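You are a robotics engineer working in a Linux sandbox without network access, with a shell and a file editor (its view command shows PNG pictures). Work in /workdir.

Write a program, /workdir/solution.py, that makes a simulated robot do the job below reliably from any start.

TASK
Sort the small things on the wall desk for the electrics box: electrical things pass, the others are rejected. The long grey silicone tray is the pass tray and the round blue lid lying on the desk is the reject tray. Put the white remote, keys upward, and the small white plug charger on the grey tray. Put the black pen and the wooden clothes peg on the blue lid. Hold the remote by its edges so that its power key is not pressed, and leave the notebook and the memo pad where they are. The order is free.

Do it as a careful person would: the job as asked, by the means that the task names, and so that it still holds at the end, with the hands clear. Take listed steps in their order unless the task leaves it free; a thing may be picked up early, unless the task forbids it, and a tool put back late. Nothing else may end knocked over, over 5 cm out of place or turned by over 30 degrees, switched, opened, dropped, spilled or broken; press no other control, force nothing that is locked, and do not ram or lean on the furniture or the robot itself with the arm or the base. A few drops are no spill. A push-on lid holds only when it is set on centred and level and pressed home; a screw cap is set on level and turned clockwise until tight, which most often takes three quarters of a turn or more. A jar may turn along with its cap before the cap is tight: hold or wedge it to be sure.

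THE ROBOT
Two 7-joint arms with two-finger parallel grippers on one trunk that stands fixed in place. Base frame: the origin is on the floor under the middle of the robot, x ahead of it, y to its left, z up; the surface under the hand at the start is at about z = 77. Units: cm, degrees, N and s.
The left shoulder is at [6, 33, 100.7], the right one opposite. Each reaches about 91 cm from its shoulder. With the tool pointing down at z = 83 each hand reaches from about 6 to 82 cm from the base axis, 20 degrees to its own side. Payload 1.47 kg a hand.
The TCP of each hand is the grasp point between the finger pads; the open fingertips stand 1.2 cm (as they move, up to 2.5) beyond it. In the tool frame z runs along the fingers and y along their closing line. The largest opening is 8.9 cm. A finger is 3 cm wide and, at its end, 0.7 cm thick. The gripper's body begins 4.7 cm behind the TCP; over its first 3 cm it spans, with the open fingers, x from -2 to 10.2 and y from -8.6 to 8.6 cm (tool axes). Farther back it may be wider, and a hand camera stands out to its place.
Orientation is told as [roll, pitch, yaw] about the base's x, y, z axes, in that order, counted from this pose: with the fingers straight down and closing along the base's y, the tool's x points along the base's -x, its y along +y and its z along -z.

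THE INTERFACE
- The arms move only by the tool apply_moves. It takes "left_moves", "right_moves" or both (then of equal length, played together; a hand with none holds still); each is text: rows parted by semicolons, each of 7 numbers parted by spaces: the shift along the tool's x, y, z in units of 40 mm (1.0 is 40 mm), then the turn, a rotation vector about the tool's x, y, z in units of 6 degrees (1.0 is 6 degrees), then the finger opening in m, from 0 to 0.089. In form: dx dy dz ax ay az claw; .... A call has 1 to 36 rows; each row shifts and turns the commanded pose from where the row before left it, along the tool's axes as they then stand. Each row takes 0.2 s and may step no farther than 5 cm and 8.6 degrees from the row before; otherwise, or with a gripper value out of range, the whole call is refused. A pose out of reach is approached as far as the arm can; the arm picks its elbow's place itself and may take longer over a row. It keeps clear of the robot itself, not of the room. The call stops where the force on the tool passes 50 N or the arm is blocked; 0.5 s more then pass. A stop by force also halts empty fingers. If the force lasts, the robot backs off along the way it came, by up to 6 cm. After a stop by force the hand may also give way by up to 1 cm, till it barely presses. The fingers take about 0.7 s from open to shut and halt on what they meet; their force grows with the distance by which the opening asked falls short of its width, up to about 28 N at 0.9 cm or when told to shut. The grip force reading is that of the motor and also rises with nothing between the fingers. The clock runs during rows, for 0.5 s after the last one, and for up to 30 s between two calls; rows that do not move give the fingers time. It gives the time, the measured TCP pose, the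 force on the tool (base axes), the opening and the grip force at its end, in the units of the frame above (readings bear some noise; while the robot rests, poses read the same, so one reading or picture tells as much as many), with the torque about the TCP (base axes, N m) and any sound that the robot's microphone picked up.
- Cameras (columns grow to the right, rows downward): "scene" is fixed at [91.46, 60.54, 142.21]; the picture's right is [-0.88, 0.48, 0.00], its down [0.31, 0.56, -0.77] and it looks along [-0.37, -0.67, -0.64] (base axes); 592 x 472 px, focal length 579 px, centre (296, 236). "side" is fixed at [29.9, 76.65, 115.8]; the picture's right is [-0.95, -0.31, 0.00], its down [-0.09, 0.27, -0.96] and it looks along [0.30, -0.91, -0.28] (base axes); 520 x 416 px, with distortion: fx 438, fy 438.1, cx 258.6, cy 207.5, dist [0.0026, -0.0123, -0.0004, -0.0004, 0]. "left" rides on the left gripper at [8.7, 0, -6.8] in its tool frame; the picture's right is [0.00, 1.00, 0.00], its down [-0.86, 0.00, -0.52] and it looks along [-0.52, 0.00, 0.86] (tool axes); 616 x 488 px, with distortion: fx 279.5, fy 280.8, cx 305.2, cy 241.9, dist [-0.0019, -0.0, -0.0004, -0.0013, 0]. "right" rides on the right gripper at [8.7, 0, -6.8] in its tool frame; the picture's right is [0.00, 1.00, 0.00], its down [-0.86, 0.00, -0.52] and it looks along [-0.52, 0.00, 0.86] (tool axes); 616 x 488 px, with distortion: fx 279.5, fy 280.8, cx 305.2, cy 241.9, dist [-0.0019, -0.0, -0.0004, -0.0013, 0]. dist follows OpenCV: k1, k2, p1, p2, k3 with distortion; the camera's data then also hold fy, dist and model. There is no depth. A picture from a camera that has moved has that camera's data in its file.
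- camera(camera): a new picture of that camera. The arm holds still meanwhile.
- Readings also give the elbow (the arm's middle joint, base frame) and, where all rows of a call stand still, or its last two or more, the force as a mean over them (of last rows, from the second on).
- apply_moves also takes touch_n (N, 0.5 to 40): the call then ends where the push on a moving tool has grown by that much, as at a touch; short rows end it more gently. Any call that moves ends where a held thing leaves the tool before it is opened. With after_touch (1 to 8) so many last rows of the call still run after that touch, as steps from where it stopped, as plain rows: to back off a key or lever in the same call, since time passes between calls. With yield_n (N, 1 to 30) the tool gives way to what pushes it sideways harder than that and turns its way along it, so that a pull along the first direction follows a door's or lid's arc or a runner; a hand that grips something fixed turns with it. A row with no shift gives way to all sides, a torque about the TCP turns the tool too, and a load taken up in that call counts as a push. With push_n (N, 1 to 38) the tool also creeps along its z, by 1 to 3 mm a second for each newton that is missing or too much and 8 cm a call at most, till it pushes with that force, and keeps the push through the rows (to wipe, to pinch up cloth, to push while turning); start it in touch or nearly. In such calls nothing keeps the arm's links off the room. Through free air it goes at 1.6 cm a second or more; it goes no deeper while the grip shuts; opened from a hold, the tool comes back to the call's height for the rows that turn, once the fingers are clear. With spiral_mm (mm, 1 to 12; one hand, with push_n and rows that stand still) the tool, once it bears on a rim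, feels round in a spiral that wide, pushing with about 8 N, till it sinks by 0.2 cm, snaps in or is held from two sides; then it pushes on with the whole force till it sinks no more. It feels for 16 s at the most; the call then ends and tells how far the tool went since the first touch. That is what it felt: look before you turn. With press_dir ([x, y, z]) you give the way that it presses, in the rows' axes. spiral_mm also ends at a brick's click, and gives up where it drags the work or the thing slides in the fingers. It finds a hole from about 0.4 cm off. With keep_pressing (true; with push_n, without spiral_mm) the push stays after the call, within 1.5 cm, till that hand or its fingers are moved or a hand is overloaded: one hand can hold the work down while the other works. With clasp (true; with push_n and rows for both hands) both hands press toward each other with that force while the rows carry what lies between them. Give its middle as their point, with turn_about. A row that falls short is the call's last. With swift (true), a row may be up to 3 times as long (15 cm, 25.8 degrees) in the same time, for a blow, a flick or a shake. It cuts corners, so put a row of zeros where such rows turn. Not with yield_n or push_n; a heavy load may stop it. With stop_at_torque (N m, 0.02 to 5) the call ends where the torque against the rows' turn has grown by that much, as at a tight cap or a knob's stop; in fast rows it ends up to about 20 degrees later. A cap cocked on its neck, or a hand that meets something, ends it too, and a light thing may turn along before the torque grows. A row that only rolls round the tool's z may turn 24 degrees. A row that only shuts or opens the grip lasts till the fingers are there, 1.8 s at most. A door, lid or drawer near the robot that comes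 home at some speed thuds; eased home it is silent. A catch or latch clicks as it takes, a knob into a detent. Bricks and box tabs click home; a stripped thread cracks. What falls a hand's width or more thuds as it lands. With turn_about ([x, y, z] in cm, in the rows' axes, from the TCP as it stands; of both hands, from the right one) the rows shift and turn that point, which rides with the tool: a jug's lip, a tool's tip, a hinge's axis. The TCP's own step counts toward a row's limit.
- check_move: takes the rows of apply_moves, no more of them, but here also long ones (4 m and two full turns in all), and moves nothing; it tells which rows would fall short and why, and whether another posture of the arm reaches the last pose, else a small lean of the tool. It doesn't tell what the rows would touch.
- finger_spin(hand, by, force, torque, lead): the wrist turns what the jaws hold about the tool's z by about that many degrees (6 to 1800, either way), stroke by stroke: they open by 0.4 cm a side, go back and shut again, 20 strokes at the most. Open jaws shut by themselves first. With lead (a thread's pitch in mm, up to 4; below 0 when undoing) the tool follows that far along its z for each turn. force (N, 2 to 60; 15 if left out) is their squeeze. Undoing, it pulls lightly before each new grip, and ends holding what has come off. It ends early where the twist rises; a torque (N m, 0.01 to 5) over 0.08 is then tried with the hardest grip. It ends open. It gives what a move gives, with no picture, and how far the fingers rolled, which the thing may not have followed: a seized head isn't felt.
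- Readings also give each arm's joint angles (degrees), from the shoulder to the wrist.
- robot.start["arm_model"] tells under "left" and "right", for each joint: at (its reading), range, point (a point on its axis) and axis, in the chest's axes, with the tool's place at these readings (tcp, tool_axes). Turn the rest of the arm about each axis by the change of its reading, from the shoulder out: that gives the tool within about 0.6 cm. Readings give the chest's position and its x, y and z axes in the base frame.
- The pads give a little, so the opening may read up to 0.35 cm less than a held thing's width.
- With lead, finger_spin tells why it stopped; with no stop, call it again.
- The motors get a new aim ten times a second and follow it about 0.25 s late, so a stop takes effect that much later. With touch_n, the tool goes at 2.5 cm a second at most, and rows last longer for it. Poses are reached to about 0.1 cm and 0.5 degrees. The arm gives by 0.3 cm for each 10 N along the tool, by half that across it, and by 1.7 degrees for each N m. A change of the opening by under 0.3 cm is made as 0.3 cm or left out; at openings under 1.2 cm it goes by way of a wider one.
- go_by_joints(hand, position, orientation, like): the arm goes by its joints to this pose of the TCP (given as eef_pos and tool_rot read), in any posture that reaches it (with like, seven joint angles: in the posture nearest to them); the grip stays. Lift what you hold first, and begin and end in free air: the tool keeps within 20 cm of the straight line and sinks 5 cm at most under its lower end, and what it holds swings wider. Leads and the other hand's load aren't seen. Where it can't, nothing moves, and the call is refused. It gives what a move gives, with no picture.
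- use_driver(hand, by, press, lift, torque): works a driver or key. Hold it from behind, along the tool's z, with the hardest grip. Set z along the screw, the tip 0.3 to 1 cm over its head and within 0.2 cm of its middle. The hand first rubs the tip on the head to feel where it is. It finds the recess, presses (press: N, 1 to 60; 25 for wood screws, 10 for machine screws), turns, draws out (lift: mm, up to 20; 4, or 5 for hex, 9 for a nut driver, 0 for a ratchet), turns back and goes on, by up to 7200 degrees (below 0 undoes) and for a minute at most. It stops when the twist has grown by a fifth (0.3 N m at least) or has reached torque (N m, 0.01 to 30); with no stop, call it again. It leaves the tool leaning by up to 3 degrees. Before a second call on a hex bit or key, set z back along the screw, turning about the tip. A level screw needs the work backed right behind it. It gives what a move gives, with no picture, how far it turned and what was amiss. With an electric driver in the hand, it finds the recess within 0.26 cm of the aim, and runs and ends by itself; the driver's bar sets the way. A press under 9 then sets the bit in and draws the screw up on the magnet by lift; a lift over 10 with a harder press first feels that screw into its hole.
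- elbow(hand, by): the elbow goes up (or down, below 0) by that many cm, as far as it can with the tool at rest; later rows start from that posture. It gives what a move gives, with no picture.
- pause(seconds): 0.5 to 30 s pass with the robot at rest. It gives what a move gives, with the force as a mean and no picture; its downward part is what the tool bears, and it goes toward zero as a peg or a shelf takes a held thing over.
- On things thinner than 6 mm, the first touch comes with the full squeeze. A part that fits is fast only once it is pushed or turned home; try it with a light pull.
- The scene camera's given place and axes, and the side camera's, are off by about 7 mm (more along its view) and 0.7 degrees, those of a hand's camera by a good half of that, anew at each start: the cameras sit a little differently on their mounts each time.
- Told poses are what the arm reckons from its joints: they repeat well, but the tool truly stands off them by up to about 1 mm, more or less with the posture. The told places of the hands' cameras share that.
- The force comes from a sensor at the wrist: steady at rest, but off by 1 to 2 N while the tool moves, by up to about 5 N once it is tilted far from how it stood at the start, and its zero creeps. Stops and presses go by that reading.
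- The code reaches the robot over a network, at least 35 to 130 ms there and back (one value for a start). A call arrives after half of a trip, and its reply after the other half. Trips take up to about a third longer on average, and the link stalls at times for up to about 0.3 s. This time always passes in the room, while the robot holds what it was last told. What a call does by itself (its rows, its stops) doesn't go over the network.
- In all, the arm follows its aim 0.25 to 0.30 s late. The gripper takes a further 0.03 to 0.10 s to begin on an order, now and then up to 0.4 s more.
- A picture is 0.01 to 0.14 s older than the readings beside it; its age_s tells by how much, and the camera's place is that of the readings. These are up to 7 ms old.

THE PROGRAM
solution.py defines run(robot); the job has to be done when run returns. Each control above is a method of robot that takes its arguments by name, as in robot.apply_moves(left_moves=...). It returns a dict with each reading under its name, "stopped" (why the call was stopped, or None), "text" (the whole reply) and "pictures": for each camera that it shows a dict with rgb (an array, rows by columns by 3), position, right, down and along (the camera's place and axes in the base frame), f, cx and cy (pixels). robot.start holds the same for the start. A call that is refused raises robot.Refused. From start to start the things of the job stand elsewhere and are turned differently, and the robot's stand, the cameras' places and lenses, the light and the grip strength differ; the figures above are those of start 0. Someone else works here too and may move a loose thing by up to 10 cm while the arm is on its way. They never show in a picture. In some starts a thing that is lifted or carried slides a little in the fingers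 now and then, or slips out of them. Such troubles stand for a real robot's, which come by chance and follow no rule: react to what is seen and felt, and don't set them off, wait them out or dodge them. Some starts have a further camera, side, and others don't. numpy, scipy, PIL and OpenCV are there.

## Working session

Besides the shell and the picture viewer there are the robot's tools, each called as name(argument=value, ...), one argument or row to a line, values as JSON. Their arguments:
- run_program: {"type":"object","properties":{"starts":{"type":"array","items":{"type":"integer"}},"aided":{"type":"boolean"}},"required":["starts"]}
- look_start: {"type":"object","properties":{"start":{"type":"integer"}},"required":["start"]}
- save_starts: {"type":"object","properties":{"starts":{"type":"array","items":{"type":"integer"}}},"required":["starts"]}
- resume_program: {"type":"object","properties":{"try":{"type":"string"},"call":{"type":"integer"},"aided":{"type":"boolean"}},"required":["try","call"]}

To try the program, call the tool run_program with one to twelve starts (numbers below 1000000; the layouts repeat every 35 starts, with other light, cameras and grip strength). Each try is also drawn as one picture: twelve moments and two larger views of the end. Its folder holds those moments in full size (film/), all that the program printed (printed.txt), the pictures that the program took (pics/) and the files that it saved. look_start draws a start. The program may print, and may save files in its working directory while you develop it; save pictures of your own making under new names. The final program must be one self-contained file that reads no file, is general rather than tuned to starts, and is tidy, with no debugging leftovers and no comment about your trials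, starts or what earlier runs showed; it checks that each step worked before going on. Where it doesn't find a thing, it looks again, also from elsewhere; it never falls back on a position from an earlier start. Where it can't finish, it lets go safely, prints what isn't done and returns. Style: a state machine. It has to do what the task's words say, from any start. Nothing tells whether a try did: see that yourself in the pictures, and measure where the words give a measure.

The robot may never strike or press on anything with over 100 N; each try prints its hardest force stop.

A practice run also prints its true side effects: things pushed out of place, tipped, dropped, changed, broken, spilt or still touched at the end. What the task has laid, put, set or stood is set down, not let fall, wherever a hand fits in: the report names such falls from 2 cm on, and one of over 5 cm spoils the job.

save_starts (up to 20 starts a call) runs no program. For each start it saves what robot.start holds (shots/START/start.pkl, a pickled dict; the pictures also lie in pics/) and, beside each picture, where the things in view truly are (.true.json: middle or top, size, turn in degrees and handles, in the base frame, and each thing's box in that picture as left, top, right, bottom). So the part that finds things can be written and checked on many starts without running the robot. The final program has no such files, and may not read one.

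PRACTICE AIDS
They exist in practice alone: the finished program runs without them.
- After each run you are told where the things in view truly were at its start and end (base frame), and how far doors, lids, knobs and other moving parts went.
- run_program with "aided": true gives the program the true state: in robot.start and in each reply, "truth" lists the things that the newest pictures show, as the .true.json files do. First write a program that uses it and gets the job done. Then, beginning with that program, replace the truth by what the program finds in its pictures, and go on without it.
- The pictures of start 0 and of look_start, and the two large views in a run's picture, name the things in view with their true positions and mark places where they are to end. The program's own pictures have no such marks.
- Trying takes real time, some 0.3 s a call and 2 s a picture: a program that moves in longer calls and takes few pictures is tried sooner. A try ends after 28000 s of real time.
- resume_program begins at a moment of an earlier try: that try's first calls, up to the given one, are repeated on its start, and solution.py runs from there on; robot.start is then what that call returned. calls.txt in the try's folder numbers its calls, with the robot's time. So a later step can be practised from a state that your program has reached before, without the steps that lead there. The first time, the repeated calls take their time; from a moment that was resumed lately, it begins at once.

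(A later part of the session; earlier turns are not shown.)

```bash
cd /workdir; cat src/a_model.py
```

```text
"""Sort the small things on the wall desk onto the pass tray and the reject lid.

Things are found by fitting their outlines to camera pictures, grasps are chosen
by a search over hand tilts against a model of the room, and a state machine
checks each step.  Lengths are in cm, angles in degrees, all in the base frame.
"""
import functools
import itertools
from collections import Counter
from dataclasses import dataclass, replace
from enum import Enum, auto

import cv2
import numpy as np
from scipy.spatial.transform import Rotation

# ---------------------------------------------------------------- the job

GOALS = {"pen": "lid", "peg": "lid", "remote": "tray", "charger": "tray"}
HANDS = ("left", "right")

DESK_Z = 77.0
DESK_DEPTH = 45.0
SHELF_Z = 131.0
SHELF_DEPTH = 24.0


@dataclass(frozen=True)
class Looks:
    """Colours are logarithmic: brightness, blue less red, green less both."""
    tint: tuple               # its colour less that of the desk
    leeway: tuple             # how far that may be off
    contrast: tuple           # weights by which it stands out from its ground by 1 or more
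    needs: tuple              # least clearness of its outline, its faintest side and its marks
    hints: tuple              # the same of its outline and its marks, where it is expected
    marks: tuple = ()         # x, z and y of a spot, and the y on each side where it is not
    glossy: bool = False      # a highlight may cover half its width
    hue: float = 0.0          # weight by which it stands out from bluer and redder grounds alike
    skin: float = 0.0         # its colour may show no deeper than that within its outline


@dataclass(frozen=True)
class Shape:
    """A flat-lying thing as a block with rounded corners."""
    length: float
    width: float
    height: float
    looks: Looks = None
    corner: float = 0.1
    bevel: float = 0.0        # how far its rounded edges lie below its top
    floor: float = 0.0        # height of the inner floor, if it has a rim
    rim: float = 0.0          # width of that rim
    prongs: float = 0.0       # length of what stands out ahead of the block


KEY = tuple((x, 2.1, y, -1.6, 1.6) for x in (-0.9, -0.1) for y in (-0.4, 0.4))
NOTCH = tuple((x, 0.9, y, -0.58, 0.58) for x in (-3.0, -2.5, -2.0) for y in (-0.17, 0.17))
PRONGS = tuple((x, 1.2, side * y, side * 0.3, side * 1.5)
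               for x in (2.8, 3.2, 3.6) for y in (0.78, 0.9, 1.02) for side in (-1, 1))

BLUE = Looks((-0.2, 1.25, -0.12), (0.5, 0.4, 0.1), (0, 2, 0), (0.55, 0.2, 0), (0.4, 0))
SILICONE = Looks((0.25, 0.33, 0.02), (0.4, 0.15, 0.05), (0, 5.5, 0), (0.57, -1, 0), (0.4, 0))
COVER = Looks((0.45, 0.2, 0.05), (0.45, 0.12, 0.05), (1.7, 4, 9), (0.58, 0, 0), (0.4, 0))
PAPER = Looks((0.62, 0.13, 0.06), (0.4, 0.09, 0.04), (8, 0, 5), (0.68, 0.25, 0), (0.6, 0))
KEYED = Looks((0.65, 0.3, 0.02), (0.5, 0.14, 0.04), (4, 2, -1.3), (0.68, 0.1, 0.55), (0.5, 0.5),
              KEY)
PRONGED = Looks((0.6, 0.31, 0.02), (0.45, 0.13, 0.04), (3, 1.5, -1), (0.8, 0.55, 0.08), (0.52, 0),
                PRONGS)
BLACK = Looks((-0.9, 0.28, 0), (0.7, 0.25, 0.08), (-1.6, 0, 0), (0.74, 0.4, 0), (0.55, 0),
              glossy=True, hue=4.0)
WOOD = Looks((0.17, -0.12, 0.07), (0.5, 0.17, 0.05), (0.3, -3, 14), (0.6, 0.2, 0.3), (0.45, 0.2),
             NOTCH, skin=0.2)

SHAPES = {
    "lid": Shape(14.5, 14.5, 0.9, BLUE, corner=7.25, bevel=0.1),
    "tray": Shape(29.6, 14.0, 1.2, SILICONE, floor=0.6, rim=0.9),
    "notebook": Shape(27.0, 19.0, 1.2, COVER),
    "memo": Shape(12.5, 9.0, 0.8, PAPER),
    "remote": Shape(15.0, 4.8, 1.9, KEYED, corner=0.7, bevel=0.25),
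    "charger": Shape(4.5, 3.6, 2.4, PRONGED, corner=0.5, bevel=0.25, prongs=1.7),
    "pen": Shape(12.8, 1.0, 1.0, BLACK, bevel=0.35),
    "peg": Shape(7.2, 1.45, 1.0, WOOD),
}
TUMBLED = {
    "charger": [Shape(4.5, 2.4, 3.6, replace(PRONGED, needs=(0.8, 0.6, 0)), 0.3, 0.4, prongs=1.7)],
    "peg": [Shape(7.2, 1.0, 1.3, replace(WOOD, needs=(0.72, 0.45, 0), hints=(0.5, 0), marks=()))],
}
SUPPORTS = ("lid", "tray", "notebook", "memo")
TUB = Shape(14.4, 14.4, 13.5, corner=7.2)

# ---------------------------------------------------------------- geometry

FINGERS_DOWN = np.diag([1.0, -1.0, -1.0])
READING_ZERO = np.diag([-1.0, 1.0, -1.0])
UP = np.array([0.0, 0.0, 1.0])


def heading(yaw):
    """The level unit vector (x, y) for a yaw."""
    yaw = np.radians(yaw)
    return np.stack([np.cos(yaw), np.sin(yaw)], -1)


def bearing(vector):
    return np.degrees(np.arctan2(vector[..., 1], vector[..., 0]))


def wrap(angle, period=360.0):
    return (angle + period / 2) % period - period / 2


def turned(points, yaw):
    """Points (x, y) turned about the vertical."""
    return points[..., :1] * heading(yaw) + points[..., 1:2] * heading(yaw + 90)


def with_z(points, z):
    z = np.broadcast_to(z, points.shape[:-1])
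    return np.concatenate([points, z[..., None]], -1)


def grid(*values):
    """All combinations of the given values, one a row."""
    return np.stack(np.meshgrid(*values, indexing="ij"), -1).reshape(-1, len(values)).astype(float)


def span(limit, step):
    """Values from -limit to limit."""
    count = int(round(limit / step))
    return np.arange(-count, count + 1) * step


def tool_axes(poses):
    """The tool's axes as columns.  A pose is x, y, z, yaw, pitch, roll: the yaw
    points to the hand's camera, and a pitch swings the fingers that way."""
    poses = np.asarray(poses, float)
    angles = (poses[..., [3, 5, 4]] * [1, 1, -1]).reshape(-1, 3)
    axes = Rotation.from_euler("ZXY", angles, degrees=True).as_matrix() @ FINGERS_DOWN
    return axes.reshape(poses.shape[:-1] + (3, 3))


def carried(points, poses):
    """Tool-frame points in the base frame, for one pose or many."""
    return points @ np.swapaxes(tool_axes(poses), -1, -2) + poses[..., None, :3]


def shifted(poses, shift):
    poses = np.array(poses, float)
    poses[..., :3] += shift
    return poses


def backed(poses, distance):
    """The pose drawn back along the fingers."""
    return shifted(poses, -distance * tool_axes(poses)[..., 2])


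@dataclass(frozen=True)
class Thing:
    """Where a thing lies: its middle, its underside and the way its head points."""
    name: str
    shape: Shape
    xy: np.ndarray
    z: float
    yaw: float
    error: float              # how far from there it may be

    @property
    def top(self):
        return self.z + self.shape.height

    @property
    def seat(self):
        """The height at which other things rest on it."""
        return self.z + (self.shape.floor or self.shape.height)

    def local(self, points):
        return turned(points[..., :2] - self.xy, -self.yaw)

    def distance(self, points):
        """Level distance of points from the outline, negative inside."""
        shape = self.shape
        half = np.array([shape.length + shape.prongs, shape.width]) / 2 - shape.corner
        beyond = np.abs(self.local(points) - [shape.prongs / 2, 0]) - half
        return (np.linalg.norm(np.maximum(beyond, 0), axis=-1)
                + np.minimum(beyond.max(-1), 0) - shape.corner)

    def footprint(self):
        return self.xy + turned(footprint(self.shape), self.yaw)


def footprint(shape):
    """Points over a thing's underside, in its own frame."""
    ends = -shape.length / 2, shape.length / 2 + shape.prongs
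    return grid(np.linspace(*ends, 2 + int(shape.length)), np.linspace(-0.5, 0.5, 3) * shape.width)


@dataclass(frozen=True)
class Wall:
    """The line where the desk meets the wall; the yaw points into the wall."""
    yaw: float
    offset: float

    def distance(self, points):
        return self.offset - points[..., :2] @ heading(self.yaw)


class Room:
    """What is known of the desk and the things on it."""

    def __init__(self):
        self.wall = None
        self.things = {}
        self.fallen = set()

    def others(self, name):
        return [thing for thing in self.things.values() if thing.name != name]

    def support(self, name, xy):
        """The height on which the named thing rests at that place."""
        below = SUPPORTS[:SUPPORTS.index(name)] if name in SUPPORTS else SUPPORTS
        height = np.full(xy.shape[:-1], DESK_Z)
        if name == "memo" or name in GOALS:
            for thing in self.others(name):
                if thing.name in below:
                    height = np.maximum(height, np.where(thing.distance(xy) < 0, thing.seat, 0))
        return height

    def clearance(self, points, radii=0.0, ignore=None):
        """For each set of balls, the least level distance to anything as high as they."""
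        radii = np.broadcast_to(radii, points.shape[:-1])
        low = points[..., 2] - radii
        to_wall = self.wall.distance(points)
        room = to_wall - np.where(points[..., 2] + radii > SHELF_Z, SHELF_DEPTH, 0)
        room[low < DESK_Z] = -1.0
        for thing in self.others(ignore):
            near = low < thing.top
            gap = thing.distance(points[near])
            if thing.shape.rim:
                over_floor = low[near] > thing.z + thing.shape.floor
                gap = np.where(over_floor, np.maximum(gap, -gap - thing.shape.rim), gap)
            room[near] = np.minimum(room[near], gap)
        return (room - radii).min(-1)


# ---------------------------------------------------------------- the hand

WIDE_OPEN = 8.9
FINGER_HALF = 1.5
LINK = 5.5                    # the links on which the fingers swing
WRIST_BACK, WRIST_ASIDE, WRIST_RADIUS = 24.7, 7.6, 8.0
ARM_LENGTH = 64.85            # from the shoulder to the wrist, stretched
WRIST_LIMIT = 160.0
CAMERA_PLACE = np.array([8.7, 0.0, -6.8])
CAMERA_AIM = np.array([-0.52, 0.0, 0.854])
REST = np.array([22.0, 0.0, 5.0])     # from its shoulder to where an idle hand waits
REST_RADIUS = 12.0                    # the room that it takes up there


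def link_angle(gap):
    return np.arcsin((gap / 2 - 0.9) / LINK)


def finger_reach(gap):
    """How far the fingertips stand beyond the tool's point at an opening."""
    return 1.2 + LINK * (np.cos(link_angle(gap)) - np.cos(link_angle(WIDE_OPEN)))


def finger_points(gap):
    """Points on both fingers, in the tool frame."""
    across = np.linspace(-FINGER_HALF, FINGER_HALF, 5)
    profile = [(0, 0), (0.7, 0), (0, -0.8), (0.75, -0.8), (0, -1.7), (1.35, -1.7), (1.4, -3.2)]
    return np.array([(x, side * (gap / 2 + y), finger_reach(gap) + z)
                     for x in across for side in (-1, 1) for y, z in profile])


def body_points(gap):
    """The corners of the knuckles, the housing, the camera and the flange."""
    swing = link_angle(gap) + np.radians(23)
    knuckle = 4.07 + 5.2 * np.sin(swing), -9.9 + 5.2 * np.cos(swing)
    quarter = [(0.8, *knuckle), (1.5, gap / 2 + 2.0, finger_reach(gap) - 5.0), (2.0, 0, -4.7),
               (2.0, 4.6, -4.7), (1.8, 5.3, -6.0), (2.4, 5.2, -10.0), (3.0, 4.6, -15.0),
               (1.2, 5.5, -17.5), (2.7, 2.7, -22.0), (2.7, 2.7, -29.0), (3.8, 0, -29.0)]
    half = [(-5.6, 1.8, -8.2), (-5.6, 1.8, -13.0), (10.3, 1.6, -6.3), (11.0, 1.6, -9.5),
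            (7.2, 1.6, -7.0)]
    half += [(side * x, y, z) for x, y, z in quarter for side in (-1, 1)]
    return np.array([(x, side * y, z) for x, y, z in half for side in (-1, 1)])


class Arm:
    """What one arm can reach, and the room that its hand takes up."""

    def __init__(self, name, start):
        model = start["arm_model"][name]
        self.name = name
        self.shoulder = (np.array(start["chest position"])
                         + np.array(model["point"][0]) @ np.array(start["chest axes"]))
        self.neighbour = self.shoulder * [1, -1, 1] + REST + [3, 0, -4]
        self.wrist_sign = -np.sign(np.dot(model["axis"][6], model["tool_axes"][2]))

    def wrist(self, poses):
        """Where the wrist stands when it is as near to the shoulder as it can be."""
        along = tool_axes(poses)[..., 2]
        hub = poses[..., :3] - WRIST_BACK * along
        aside = self.shoulder - hub
        aside -= along * np.sum(aside * along, -1, keepdims=True)
        return hub + WRIST_ASIDE * aside / np.linalg.norm(aside, axis=-1, keepdims=True)

    def slack(self, poses):
        """How much farther the arm could stretch at these poses."""
        return ARM_LENGTH - np.linalg.norm(self.wrist(poses) - self.shoulder, axis=-1)

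    def twist(self, poses):
        """How far the hand is turned from the middle of its wrist's range."""
        return poses[..., 3] - bearing(poses[..., :3] - self.shoulder)

    def unwound(self, poses, near=0.0):
        """The same poses, with the yaw counted so that the twist is nearest to `near`."""
        poses = np.array(poses, float)
        poses[..., 3] -= 360 * np.round((self.twist(poses) - near) / 360)
        return poses

    def clearance(self, room, poses, gap, ignore=None):
        """The least room between the hand and the desk, its things or the idle hand."""
        least = room.clearance(carried(finger_points(gap), poses), 0.0, ignore)
        for points, radius in ((carried(body_points(gap), poses), 0.3),
                               (self.wrist(poses)[..., None, :], WRIST_RADIUS)):
            away = points - self.neighbour
            away = np.maximum(np.linalg.norm(away[..., :2], axis=-1) - REST_RADIUS, -away[..., 2])
            least = np.min([least, room.clearance(points, radius), away.min(-1) - radius], 0)
        return least

    def strain(self, poses):
        """A cost for poses near the arm's limits; infinite beyond them."""
        slack, twist = self.slack(poses), np.abs(self.twist(poses))
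        cost = (0.5 * np.maximum(3.0 - slack, 0) ** 2 + 0.04 * np.maximum(slack - 36, 0) ** 2
                + 0.02 * np.maximum(twist - 90, 0))
        return np.where((slack > 0.3) & (twist < WRIST_LIMIT), cost, np.inf)
```

```bash
cd /workdir; cat src/c_plan.py; cat src/d_hand.py
```

```text
# ---------------------------------------------------------------- planning

HOVER = 6.0                   # how far back from a grasp the hand stops to look
TIP_CLEAR = 0.1               # fingertips above the support while they shut
LEAST_ROOM = 0.15
FLAT_TOP = DESK_Z + 2.0       # the top of all that lies flat on the desk
TRUNK_ROOM = 36.0             # the hand keeps that far from the robot's middle
PAD_POINTS = grid(np.linspace(-FINGER_HALF, FINGER_HALF, 16), -np.arange(0.05, 3.0, 0.1))


@dataclass(frozen=True)
class Grip:
    """A way to take a thing between the fingers."""
    margins: tuple            # opening beyond the thing to come down with, the roomiest first
    shifts: tuple             # (place along the thing, cost)
    rolls: tuple = (0, -5, 5, -10, 10)
    by_ends: bool = False
    cost: float = 0.0
    pitches: tuple = tuple(range(-35, 60, 5))
    skews: tuple = (0,)       # how far the fingers may stand askew to its sides
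    shorts: tuple = (0,)      # and how far short of its middle
    shut: float = 0.0         # the opening asked of the fingers while they hold it

    def width(self, shape):
        return shape.length + shape.prongs if self.by_ends else shape.width


GRIPS = {
    "pen": [Grip((1.8, 1.0), ((0, 0), (-1.2, 1.5), (1.2, 1.5), (-2.4, 5), (2.4, 5)))],
    "peg": [Grip((1.8, 1.0), ((0.8, 0), (0, 0.5), (1.8, 0.7), (-1.2, 2.0)),
                 rolls=(0, -5, 5, -10, 10, -15, 15)),
            Grip((1.7,), ((0, 0),), rolls=(0,), by_ends=True, cost=3.5, shut=6.2)],
    # Should the remote slip out, the fingers must stay clear of its power key.
    "remote": [Grip((2.0, 0.9), ((0, 0), (-1.0, 3), (1.0, 3)), rolls=(0,), shut=3.8),
               Grip((2.0, 0.9), ((-5.3, 9), (5.3, 9)), rolls=(0,), shut=3.8,
                    pitches=(40, 45, 50, 55, 60))],
    "charger": [Grip((2.4, 1.1), ((0, 0), (-0.8, 1.5), (0.8, 1.5)))],
}
STRETCHED = dict(rolls=(0,), pitches=(30, 40, 45, 50, 55, 60), skews=range(-40, 41, 5),
                 shorts=np.arange(8) * 0.3)
HAULS = {                     # enough to slide a thing that can't be lifted where it lies
    "charger": [Grip((4.6,), ((0, 0),), **STRETCHED),
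                Grip((2.7,), ((0.6, 0),), by_ends=True, **STRETCHED)],
}
RAKE = "remote"               # held near one end, it reaches round what is too far to haul
RAKE_GRIPS = GRIPS[RAKE][1:]


@dataclass(frozen=True)
class Grasp:
    arm: Arm
    thing: Thing
    grip: Grip
    pose: np.ndarray
    opening: float
    sink: float               # how far a rolled hand comes down as it shuts
    footing: float            # the height on which the fingertips come down
    cost: float

    @property
    def sag(self):
        """How far the thing may slide down and still hang in the fingertips."""
        return self.thing.shape.height + 0.3

    def moved_to(self, spots):
        """The hand's poses that put the held thing at spots (x, y, z, yaw)."""
        turn = spots[..., 3] - self.thing.yaw
        poses = np.broadcast_to(self.pose, spots.shape[:-1] + (6,)).copy()
        poses[..., :2] = spots[..., :2] + turned(self.pose[:2] - self.thing.xy, turn)
        poses[..., 2] += spots[..., 2] - self.thing.z - self.sink
        poses[..., 3] += turn
        return self.arm.unwound(poses)

    def over(self, spot):
        """The hand's pose that carries the thing low over a spot."""
        height = max(self.thing.z, FLAT_TOP) + self.sag + 0.1
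        return self.moved_to(np.array([*spot[:2], height, spot[3]]))

    def held(self, points):
        """Points of the thing as it lay, in the tool frame."""
        return (points + self.sink * UP - self.pose[:3]) @ tool_axes(self.pose)

    def thing_at(self, pose, error):
        """The held thing, with the hand at that pose."""
        foot = carried(self.held(np.append(self.thing.xy, self.thing.z)[None]), pose)[0]
        return replace(self.thing, xy=foot[:2], z=foot[2], error=error,
                       yaw=self.thing.yaw + pose[3] - self.pose[3])


def crowding(clearance, wanted):
    """A cost for having less room than wanted; infinite for too little."""
    lack = np.maximum(1 - clearance / wanted, 0)
    return np.where(clearance > LEAST_ROOM, 6.0 * lack ** 2, np.inf)


@functools.lru_cache(maxsize=None)
def stance(width, height, opening, pitch, roll):
    """For a tilt of the hand at yaw 0: the tool's point from the middle of the
    gripped patch's foot, the sink, and the smaller of the two pads' patches."""
    pose = np.array([0, 0, 0, 0, pitch, roll], float)
    lowest = [carried(finger_points(gap), pose)[:, 2].min() for gap in (opening, width)]
    level = TIP_CLEAR - min(lowest)
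    sink = max(lowest[1] - lowest[0], 0.0)
    patches, middles = [], []
    for side in (-1, 1):
        pad = np.insert(PAD_POINTS + [0, finger_reach(width)], 1, side * width / 2, axis=1)
        pad = carried(pad, pose)
        weight = np.clip((0.9 * height - (pad[:, 2] + level - sink)) / 0.1, 1e-9, 1)
        patches.append(0.02 * weight.sum())
        middles.append(weight @ pad[:, :2] / weight.sum())
    return np.append(-np.mean(middles, 0), level), sink, min(patches)


def footings(room, thing):
    """Heights on which the fingertips may come down round a thing, each with the thing
    as it then lies and a cost: its own, and the tops of what it lies by or leans on."""
    yield thing.z, thing, 0.0
    for other in room.others(thing.name):
        gap = other.distance(thing.footprint()).min()
        if other.name in SUPPORTS and other.top > thing.z + 0.1 and gap < 2.0:
            leans = gap < -0.3 and other.seat > thing.z + 0.1
            yield other.top, replace(thing, z=other.seat) if leans else thing, 4.0


def hand_poses(thing, grip, opening, footing):
    """Rows of a pose, its sink and its cost, for each way to apply a grip."""
    width, rows = grip.width(thing.shape), []
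    for pitch, roll in itertools.product(grip.pitches, grip.rolls):
        offset, sink, patch = stance(width, round(thing.top - footing, 1), opening, pitch, roll)
        if patch < 0.06:
            continue
        tilt = grip.cost + (pitch / 25) ** 2 + (roll / 9) ** 2 + 0.1 / patch
        for flip, skew, short, (shift, cost) in itertools.product((0, 180), grip.skews, grip.shorts,
                                                                  grip.shifts):
            yaw = thing.yaw + 90 * grip.by_ends + flip + skew
            xy = thing.xy + shift * heading(thing.yaw) + turned(offset - [short, 0, 0], yaw)
            cost += tilt + (abs(skew) / 12 + 1.5 * short) ** 2
            rows.append((*xy, footing + offset[2], yaw, pitch, roll, sink, cost))
    return np.array(rows).reshape(-1, 8)


def grasps(room, arm, thing, grips):
    """Every feasible grasp of a thing by one arm."""
    found = []
    for (footing, lying, extra), grip in itertools.product(footings(room, thing), grips):
        for rank, margin in enumerate(grip.margins):
            width = grip.width(thing.shape)
            opening = min(width + margin, WIDE_OPEN)
            rows = hand_poses(lying, grip, opening, footing)
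            if not len(rows):
                continue
            poses = arm.unwound(rows[:, :6])
            costs = rows[:, 7] + extra + rank
            costs += np.maximum(arm.strain(poses), arm.strain(shifted(poses, 3 * UP)))
            keep = np.isfinite(costs)
            poses, sinks, costs = poses[keep], rows[keep, 6], costs[keep]
            if not len(poses):
                continue
            coming = [arm.clearance(room, backed(poses, back), opening, thing.name)
                      for back in (0, 0.7, 2.5, HOVER)]
            holding = arm.clearance(room, shifted(poses, -np.outer(sinks, UP)), width, thing.name)
            missing = room.wall.distance(carried(finger_points(grip.shut), poses)).min(-1)
            costs += crowding(np.min([*coming, holding, missing], 0), 0.9)
            found += [Grasp(arm, lying, grip, pose, opening, sink, footing, cost)
                      for pose, sink, cost in zip(poses, sinks, costs) if np.isfinite(cost)]
    return found


def underside(shape, spots):
    """A shape's footprint at each of several spots (x, y, yaw)."""
    return spots[:, None, :2] + turned(footprint(shape), spots[:, None, -1])


def tray_spots(room, thing):
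    """Free places (x, y, z, yaw) for a thing on its tray, and a cost for each."""
    tray = room.things[GOALS[thing.name]]
    yaws = np.arange(0, 360, 10.0)
    if tray.name == "lid":
        across = {"pen": (0, -1.5, 1.5), "peg": (-3.4, 3.4)}[thing.name]
        local = grid((0, -0.8, 0.8) if thing.name == "peg" else (0,), across, yaws)
        spots = np.column_stack([tray.xy + turned(local, local[:, 2]), local[:, 2]])
        costs = 0.3 * np.abs(local[:, 0]) + 2.0 * (np.abs(local[:, 1]) - abs(across[0]))
    else:
        inward = tray.yaw + 180 * (abs(wrap(tray.yaw - room.wall.yaw)) > 90)
        local = grid(span(10.5, 1.5), span(1.5, 1.5), yaws)
        spots = np.column_stack([tray.xy + turned(local, inward), inward + local[:, 2]])
        along = {"remote": -3.0, "charger": 9.0}[thing.name]
        inside = -tray.distance(underside(thing.shape, spots)).max(-1) - tray.shape.rim
        costs = (0.25 * np.abs(local[:, 0] - along) + 0.4 * np.abs(local[:, 1])
                 + np.where(room.wall.distance(spots) < DESK_DEPTH - 6, 0, np.inf)
                 + crowding(inside - 0.4, 2.5))
    outline = underside(thing.shape, spots)
    gaps = [other.distance(outline).min(-1) for other in (*room.others(thing.name), room.wall)
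            if other is not tray]
    costs += crowding(np.min(gaps, 0) - 0.3, 2.0)
    keep = np.isfinite(costs)
    return np.insert(spots[keep], 2, tray.seat, axis=1), costs[keep]


def desk_spots(room, thing, arm):
    """Places to which a thing can be slid over the desk toward an arm, and their costs."""
    moves = grid((9.0, 6.5, 4.0), span(75, 15))
    ways = moves[:, :1] * heading(bearing(arm.shoulder[:2] - thing.xy) + moves[:, 1])
    spots = np.column_stack([thing.xy + ways, np.tile([thing.z, thing.yaw], (len(ways), 1))])
    swept = np.hstack([thing.footprint() + share * ways[:, None] for share in (0.5, 1.0)])
    costs = 9.0 - moves[:, 0] * np.cos(np.radians(moves[:, 1]))
    costs += crowding(room.clearance(with_z(swept, thing.z + 0.1), 0.0, thing.name), 3.0)
    keep = np.isfinite(costs) & (room.wall.distance(spots) < DESK_DEPTH - 5)
    return spots[keep], costs[keep]


def best_spot(room, grasp, spots, costs):
    """The cheapest of the spots for a held thing, with its cost; None if it can't reach any."""
    if not len(spots):
        return None, np.inf
    arm, poses = grasp.arm, grasp.moved_to(spots)
    costs = costs + np.maximum(arm.strain(poses), arm.strain(shifted(poses, 3 * UP)))
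    costs += np.abs(poses[:, 3] - grasp.pose[3]) / 150
    order = np.argsort(costs)[:120]
    poses = shifted(poses[order], (0.05 + grasp.sink) * UP)
    room_left = np.min([arm.clearance(room, backed(poses, back), grasp.opening, grasp.thing.name)
                        for back in (0, 2.5, HOVER)], 0)
    costs = costs[order] + crowding(room_left, 1.2)
    return spots[order[costs.argmin()]] if np.isfinite(costs.min()) else None, costs.min()


def best_transfer(room, candidates, spots, costs):
    """The grasp and the spot that are cheapest together, or two Nones."""
    best, least = (None, None), np.inf
    for grasp in sorted(candidates, key=lambda grasp: grasp.cost):
        if grasp.cost + costs.min(initial=np.inf) >= least:
            break
        spot, cost = best_spot(room, grasp, spots, costs)
        if grasp.cost + cost < least:
            best, least = (grasp, spot), grasp.cost + cost
    return best


def best_stroke(room, grasp, thing):
    """A stroke with the held rake's side that sweeps a thing toward the arm: the rake's
    first spot, its way and the cost, which is infinite if there is no such stroke."""
    arm, rake = grasp.arm, grasp.thing
    side, slant, overlap, length = grid((-1, 1), range(15, 65, 5), (1.5, 2.5, 3.5), (5, 9)).T
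    yaws = bearing(thing.xy - arm.shoulder[:2]) + side * slant
    behind = np.max((thing.xy - thing.footprint()) @ heading(yaws + 90 * side).T, 0) + 0.8
    places = np.column_stack([overlap - rake.shape.length / 2,
                              -side * (behind + rake.shape.width / 2)])
    spots = np.column_stack([with_z(thing.xy + turned(places, yaws), thing.z + 0.6),
                             yaws + rake.yaw - grasp.pose[3]])
    ways = with_z(length[:, None] * heading(yaws + 90 * side), 0.0)
    swept = np.hstack([underside(rake.shape, spots), thing.footprint() + 0 * places[:, None]])
    poses = grasp.moved_to(spots)
    room_left = [clearance for way in (0 * ways, ways / 2, ways) for clearance in (
        arm.clearance(room, shifted(poses, way), rake.shape.width, rake.name),
        room.clearance(with_z(swept, thing.z + 0.1) + way[:, None], 0.0, thing.name))]
    costs = (crowding(np.min(room_left, 0) - 0.4, 2.0) + 0.3 * arm.strain(poses)
             + (3.5 - overlap) ** 2 + 2 * (9 - length * np.sin(np.radians(slant))))
    costs[room.wall.distance(thing.xy + ways[:, :2]) > DESK_DEPTH - 5] = np.inf
    return spots[costs.argmin()], ways[costs.argmin()], costs.min()


def between(start, end, step):
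    """Poses from after `start` up to `end`, in steps short enough for one row."""
    change = end - start
    count = max(np.linalg.norm(change[:3]) / step, np.abs(change[3:]).sum() / (2.7 * step), 1)
    return np.linspace(start, end, int(np.ceil(count - 1e-6)) + 1)[1:]


def trace(start, stops, step):
    return np.concatenate([between(a, b, step) for a, b in zip([start, *stops], stops)])


def route(room, arm, start, end, gap, floor, grasp=None):
    """Stops of a free way between two poses whose middle part keeps the tool's point at
    `floor` or higher, or None.  With a grasp, its thing rides along, low over the desk."""
    ignore = grasp.thing.name if grasp else None
    load = grasp and grasp.held(with_z(grasp.thing.footprint(), grasp.thing.z - grasp.sag))

    def margins(poses):
        """How far each pose is within each of the limits."""
        limits = [arm.clearance(room, poses, gap, ignore) - 2.0, arm.slack(poses) - 0.8,
                  np.linalg.norm(poses[:, :2], axis=1) - TRUNK_ROOM, 185 - np.abs(arm.twist(poses))]
        if grasp:
            limits += [room.clearance(carried(load, poses), 0.0, ignore) - 1.5,
                       DESK_DEPTH - 8 - room.wall.distance(poses)]
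        return np.array(limits)

    def drawn_in(pose, height, pull):
        inward = heading(bearing(arm.shoulder - pose[:3])) - heading(room.wall.yaw)
        inward *= pull / np.linalg.norm(inward)
        return shifted(pose, [*inward, height - pose[2]])

    allowed = np.minimum(margins(np.array([start, end])).min(1) - 0.1, 0)
    ways = []
    for lift, first, last in itertools.product((0, 1, 2, 5, 10, 16), *[(0, 3, 8, 16)] * 2):
        level = floor + lift
        for heights in {(level, level), (max(level, start[2]), max(level, end[2]))}:
            out, back = drawn_in(start, heights[0], first), drawn_in(end, heights[1], last)
            dip = max(start[2] - out[2], 0) + max(end[2] - back[2], 0)
            cost = (4 if grasp else 1) * lift + first + last + dip
            ways.append((cost, [out, back, end]))
            ways.append((cost + 6, [out, np.append(out[:3], end[3:]), back, end]))
            ways.append((cost + 6, [out, np.append(back[:3], start[3:]), back, end]))
    for _, stops in sorted(ways, key=lambda way: way[0]):
        if (margins(trace(start, stops, 1.5)).min(1) >= allowed).all():
            return stops
    return None


def lookouts(room, arm, xy, distance):
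    """Poses from which a hand's camera sees a point on the desk from that far, with costs."""
    angles = grid(np.arange(-180, 180, 15), np.arange(0, 61, 10), (0,))
    poses = np.column_stack([np.zeros((len(angles), 3)), angles])
    axes = tool_axes(poses)
    aim = axes @ (CAMERA_AIM + [0.15, 0, 0])
    aim /= np.linalg.norm(aim, axis=1, keepdims=True)
    poses[:, :3] = np.append(xy, DESK_Z) - distance * aim - axes @ CAMERA_PLACE
    poses = arm.unwound(poses)
    costs = arm.strain(poses) + crowding(arm.clearance(room, poses, WIDE_OPEN) - 2.0, 3.0)
    costs += 12 * (1 + aim[:, 2]) + np.abs(arm.twist(poses)) / 60
    keep = (np.isfinite(costs) & (poses[:, 2] > DESK_Z + 9)
            & (np.linalg.norm(poses[:, :2], axis=1) > TRUNK_ROOM))
    return zip(poses[keep], costs[keep])


def readiness(arm):
    """A pose over the middle of the desk at which the upper arm can stand upright."""
    yaw = -25.0 * np.sign(arm.shoulder[1])
    return np.array([*(arm.shoulder[:2] + 48 * heading(yaw)), arm.shoulder[2], yaw, 0, 0])


def parking(room, arm):
    """A pose in front of the arm's shoulder, out of the other arm's way."""
    outward = np.sign(arm.shoulder[1]) * np.array([8.0, 3.0, -2.0])
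    poses = shifted(np.zeros((3, 6)), arm.shoulder + REST + grid((0,), outward, (0,)))
    return poses[np.argmax(np.minimum(arm.clearance(room, poses, WIDE_OPEN), 4.0))]


# ---------------------------------------------------------------- the robot

ROW_SHIFT, ROW_TURN, MOST_ROWS = 4.0, 6.0, 36
MOST_WINDING = 60.0


class Trouble(Exception):
    """A step did not go as planned."""


class Hand:
    """Drives one arm and keeps its latest readings."""

    def __init__(self, robot, name):
        self.robot = robot
        self.name = name
        self.arm = Arm(name, robot.start)
        self.mount = Mount()
        self.readings = robot.start
        self.opening = WIDE_OPEN
        self.gripping = False
        self.bumps = 0

    def read(self, what):
        return np.array(self.readings[f"{self.name}_{what}"], float)

    @property
    def gap(self):
        return float(self.read("finger_gap"))

    @property
    def holds(self):
        return self.gripping and self.gap > self.opening + 0.45

    @property
    def pose(self):
        axes = Rotation.from_euler("xyz", self.read("tool_rot"), degrees=True).as_matrix()
        turn = Rotation.from_matrix(axes @ READING_ZERO @ FINGERS_DOWN)
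        yaw, roll, pitch = turn.as_euler("ZXY", degrees=True)
        twist = self.arm.wrist_sign * self.read("joint angles")[[4, 6]].sum()
        return self.arm.unwound([*self.read("eef_pos"), yaw, -pitch, roll], twist)

    @property
    def flipped(self):
        """Whether the wrist has turned over, which shortens the arm's reach."""
        turn, bend = self.read("joint angles")[4:6]
        return abs(turn) > 100 and bend < 45

    @property
    def wound(self):
        """Whether the wrist or the upper arm is twisted so that a joint's end is near."""
        return self.flipped or abs(self.read("joint angles")[2]) > MOST_WINDING

    def is_at(self, pose, distance, angle):
        miss = self.pose - pose
        return np.linalg.norm(miss[:3]) < distance and np.abs(wrap(miss[3:])).max() < angle

    def view(self, reply=None):
        """What the hand's camera shows, in a reply or in a new picture."""
        reply = reply or self.robot.camera(camera=self.name)
        return self.mount.view(reply["pictures"][self.name], self.pose, self.gap)

    def rows(self, poses):
        poses = np.vstack([self.pose, poses])
        axes = tool_axes(poses)
        inverse = np.swapaxes(axes[:-1], 1, 2)
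        shifts = (inverse @ np.diff(poses[:, :3], axis=0)[..., None])[..., 0]
        turns = Rotation.from_matrix(inverse @ axes[1:]).as_rotvec(degrees=True)
        rows = np.column_stack([shifts / ROW_SHIFT, turns / ROW_TURN])
        return "; ".join(" ".join(f"{value:.5f}" for value in (*row, self.opening / 100))
                         for row in rows)

    def follow(self, poses, **options):
        """Goes through the poses, one a row.  Tells why it was stopped, if it was."""
        for first in range(0, len(poses), MOST_ROWS):
            moves = {f"{self.name}_moves": self.rows(poses[first:first + MOST_ROWS])}
            self.readings = self.robot.apply_moves(**moves, **options)
            if self.readings["stopped"]:
                return self.readings["stopped"]
        return None

    def go(self, stops, step=3.0):
        """Goes through the stops and makes sure that it has arrived."""
        for way in (stops, stops[-1:]):
            start = self.pose
            poses = trace(start, way, step)
            stopped = self.follow(np.vstack([poses, poses[-1]]))
            if stopped:
                if "force" in stopped or "blocked" in stopped:
                    self.back_off(np.vstack([start, poses]))
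                raise Trouble(f"the {self.name} hand was {stopped.split(';')[0]}")
            if self.is_at(stops[-1], 0.35, 2.0):
                return
        raise Trouble(f"the {self.name} hand fell short of its aim")

    def back_off(self, way):
        """Goes a little back along a way on which it has met something."""
        self.bumps += 1
        reached = np.linalg.norm(way - self.pose, axis=1).argmin()
        self.follow(trace(self.pose, [way[max(reached - 2, 0)]] * 2, 1.5))

    def unwind(self):
        """Stands the upper arm upright, then turns the shoulder and the wrist back."""
        self.readings = self.robot.elbow(hand=self.name, by=30)
        if self.wound:
            first, _, third, fourth, _, sixth, _ = self.read("joint angles").tolist()
            self.readings = self.robot.go_by_joints(
                hand=self.name, position=self.read("eef_pos").tolist(),
                orientation=self.read("tool_rot").tolist(),
                like=[wrap(first + third), 0, 0, fourth, 0, abs(sixth), 0])

    def feel(self, quick, depth, force):
        """Goes to a pose, then creeps down from it.  Tells whether it touched something."""
        poses = np.vstack([between(self.pose, quick, 0.5),
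                           between(quick, shifted(quick, -depth * UP), 0.08)])
        return bool(self.follow(poses, touch_n=force))

    def set_fingers(self, opening, gripping, rise=0.0):
        self.opening, self.gripping = opening, gripping
        self.follow(np.linspace(self.pose, shifted(self.pose, rise * UP), 4)[[1, 2, 3, 3]])
```

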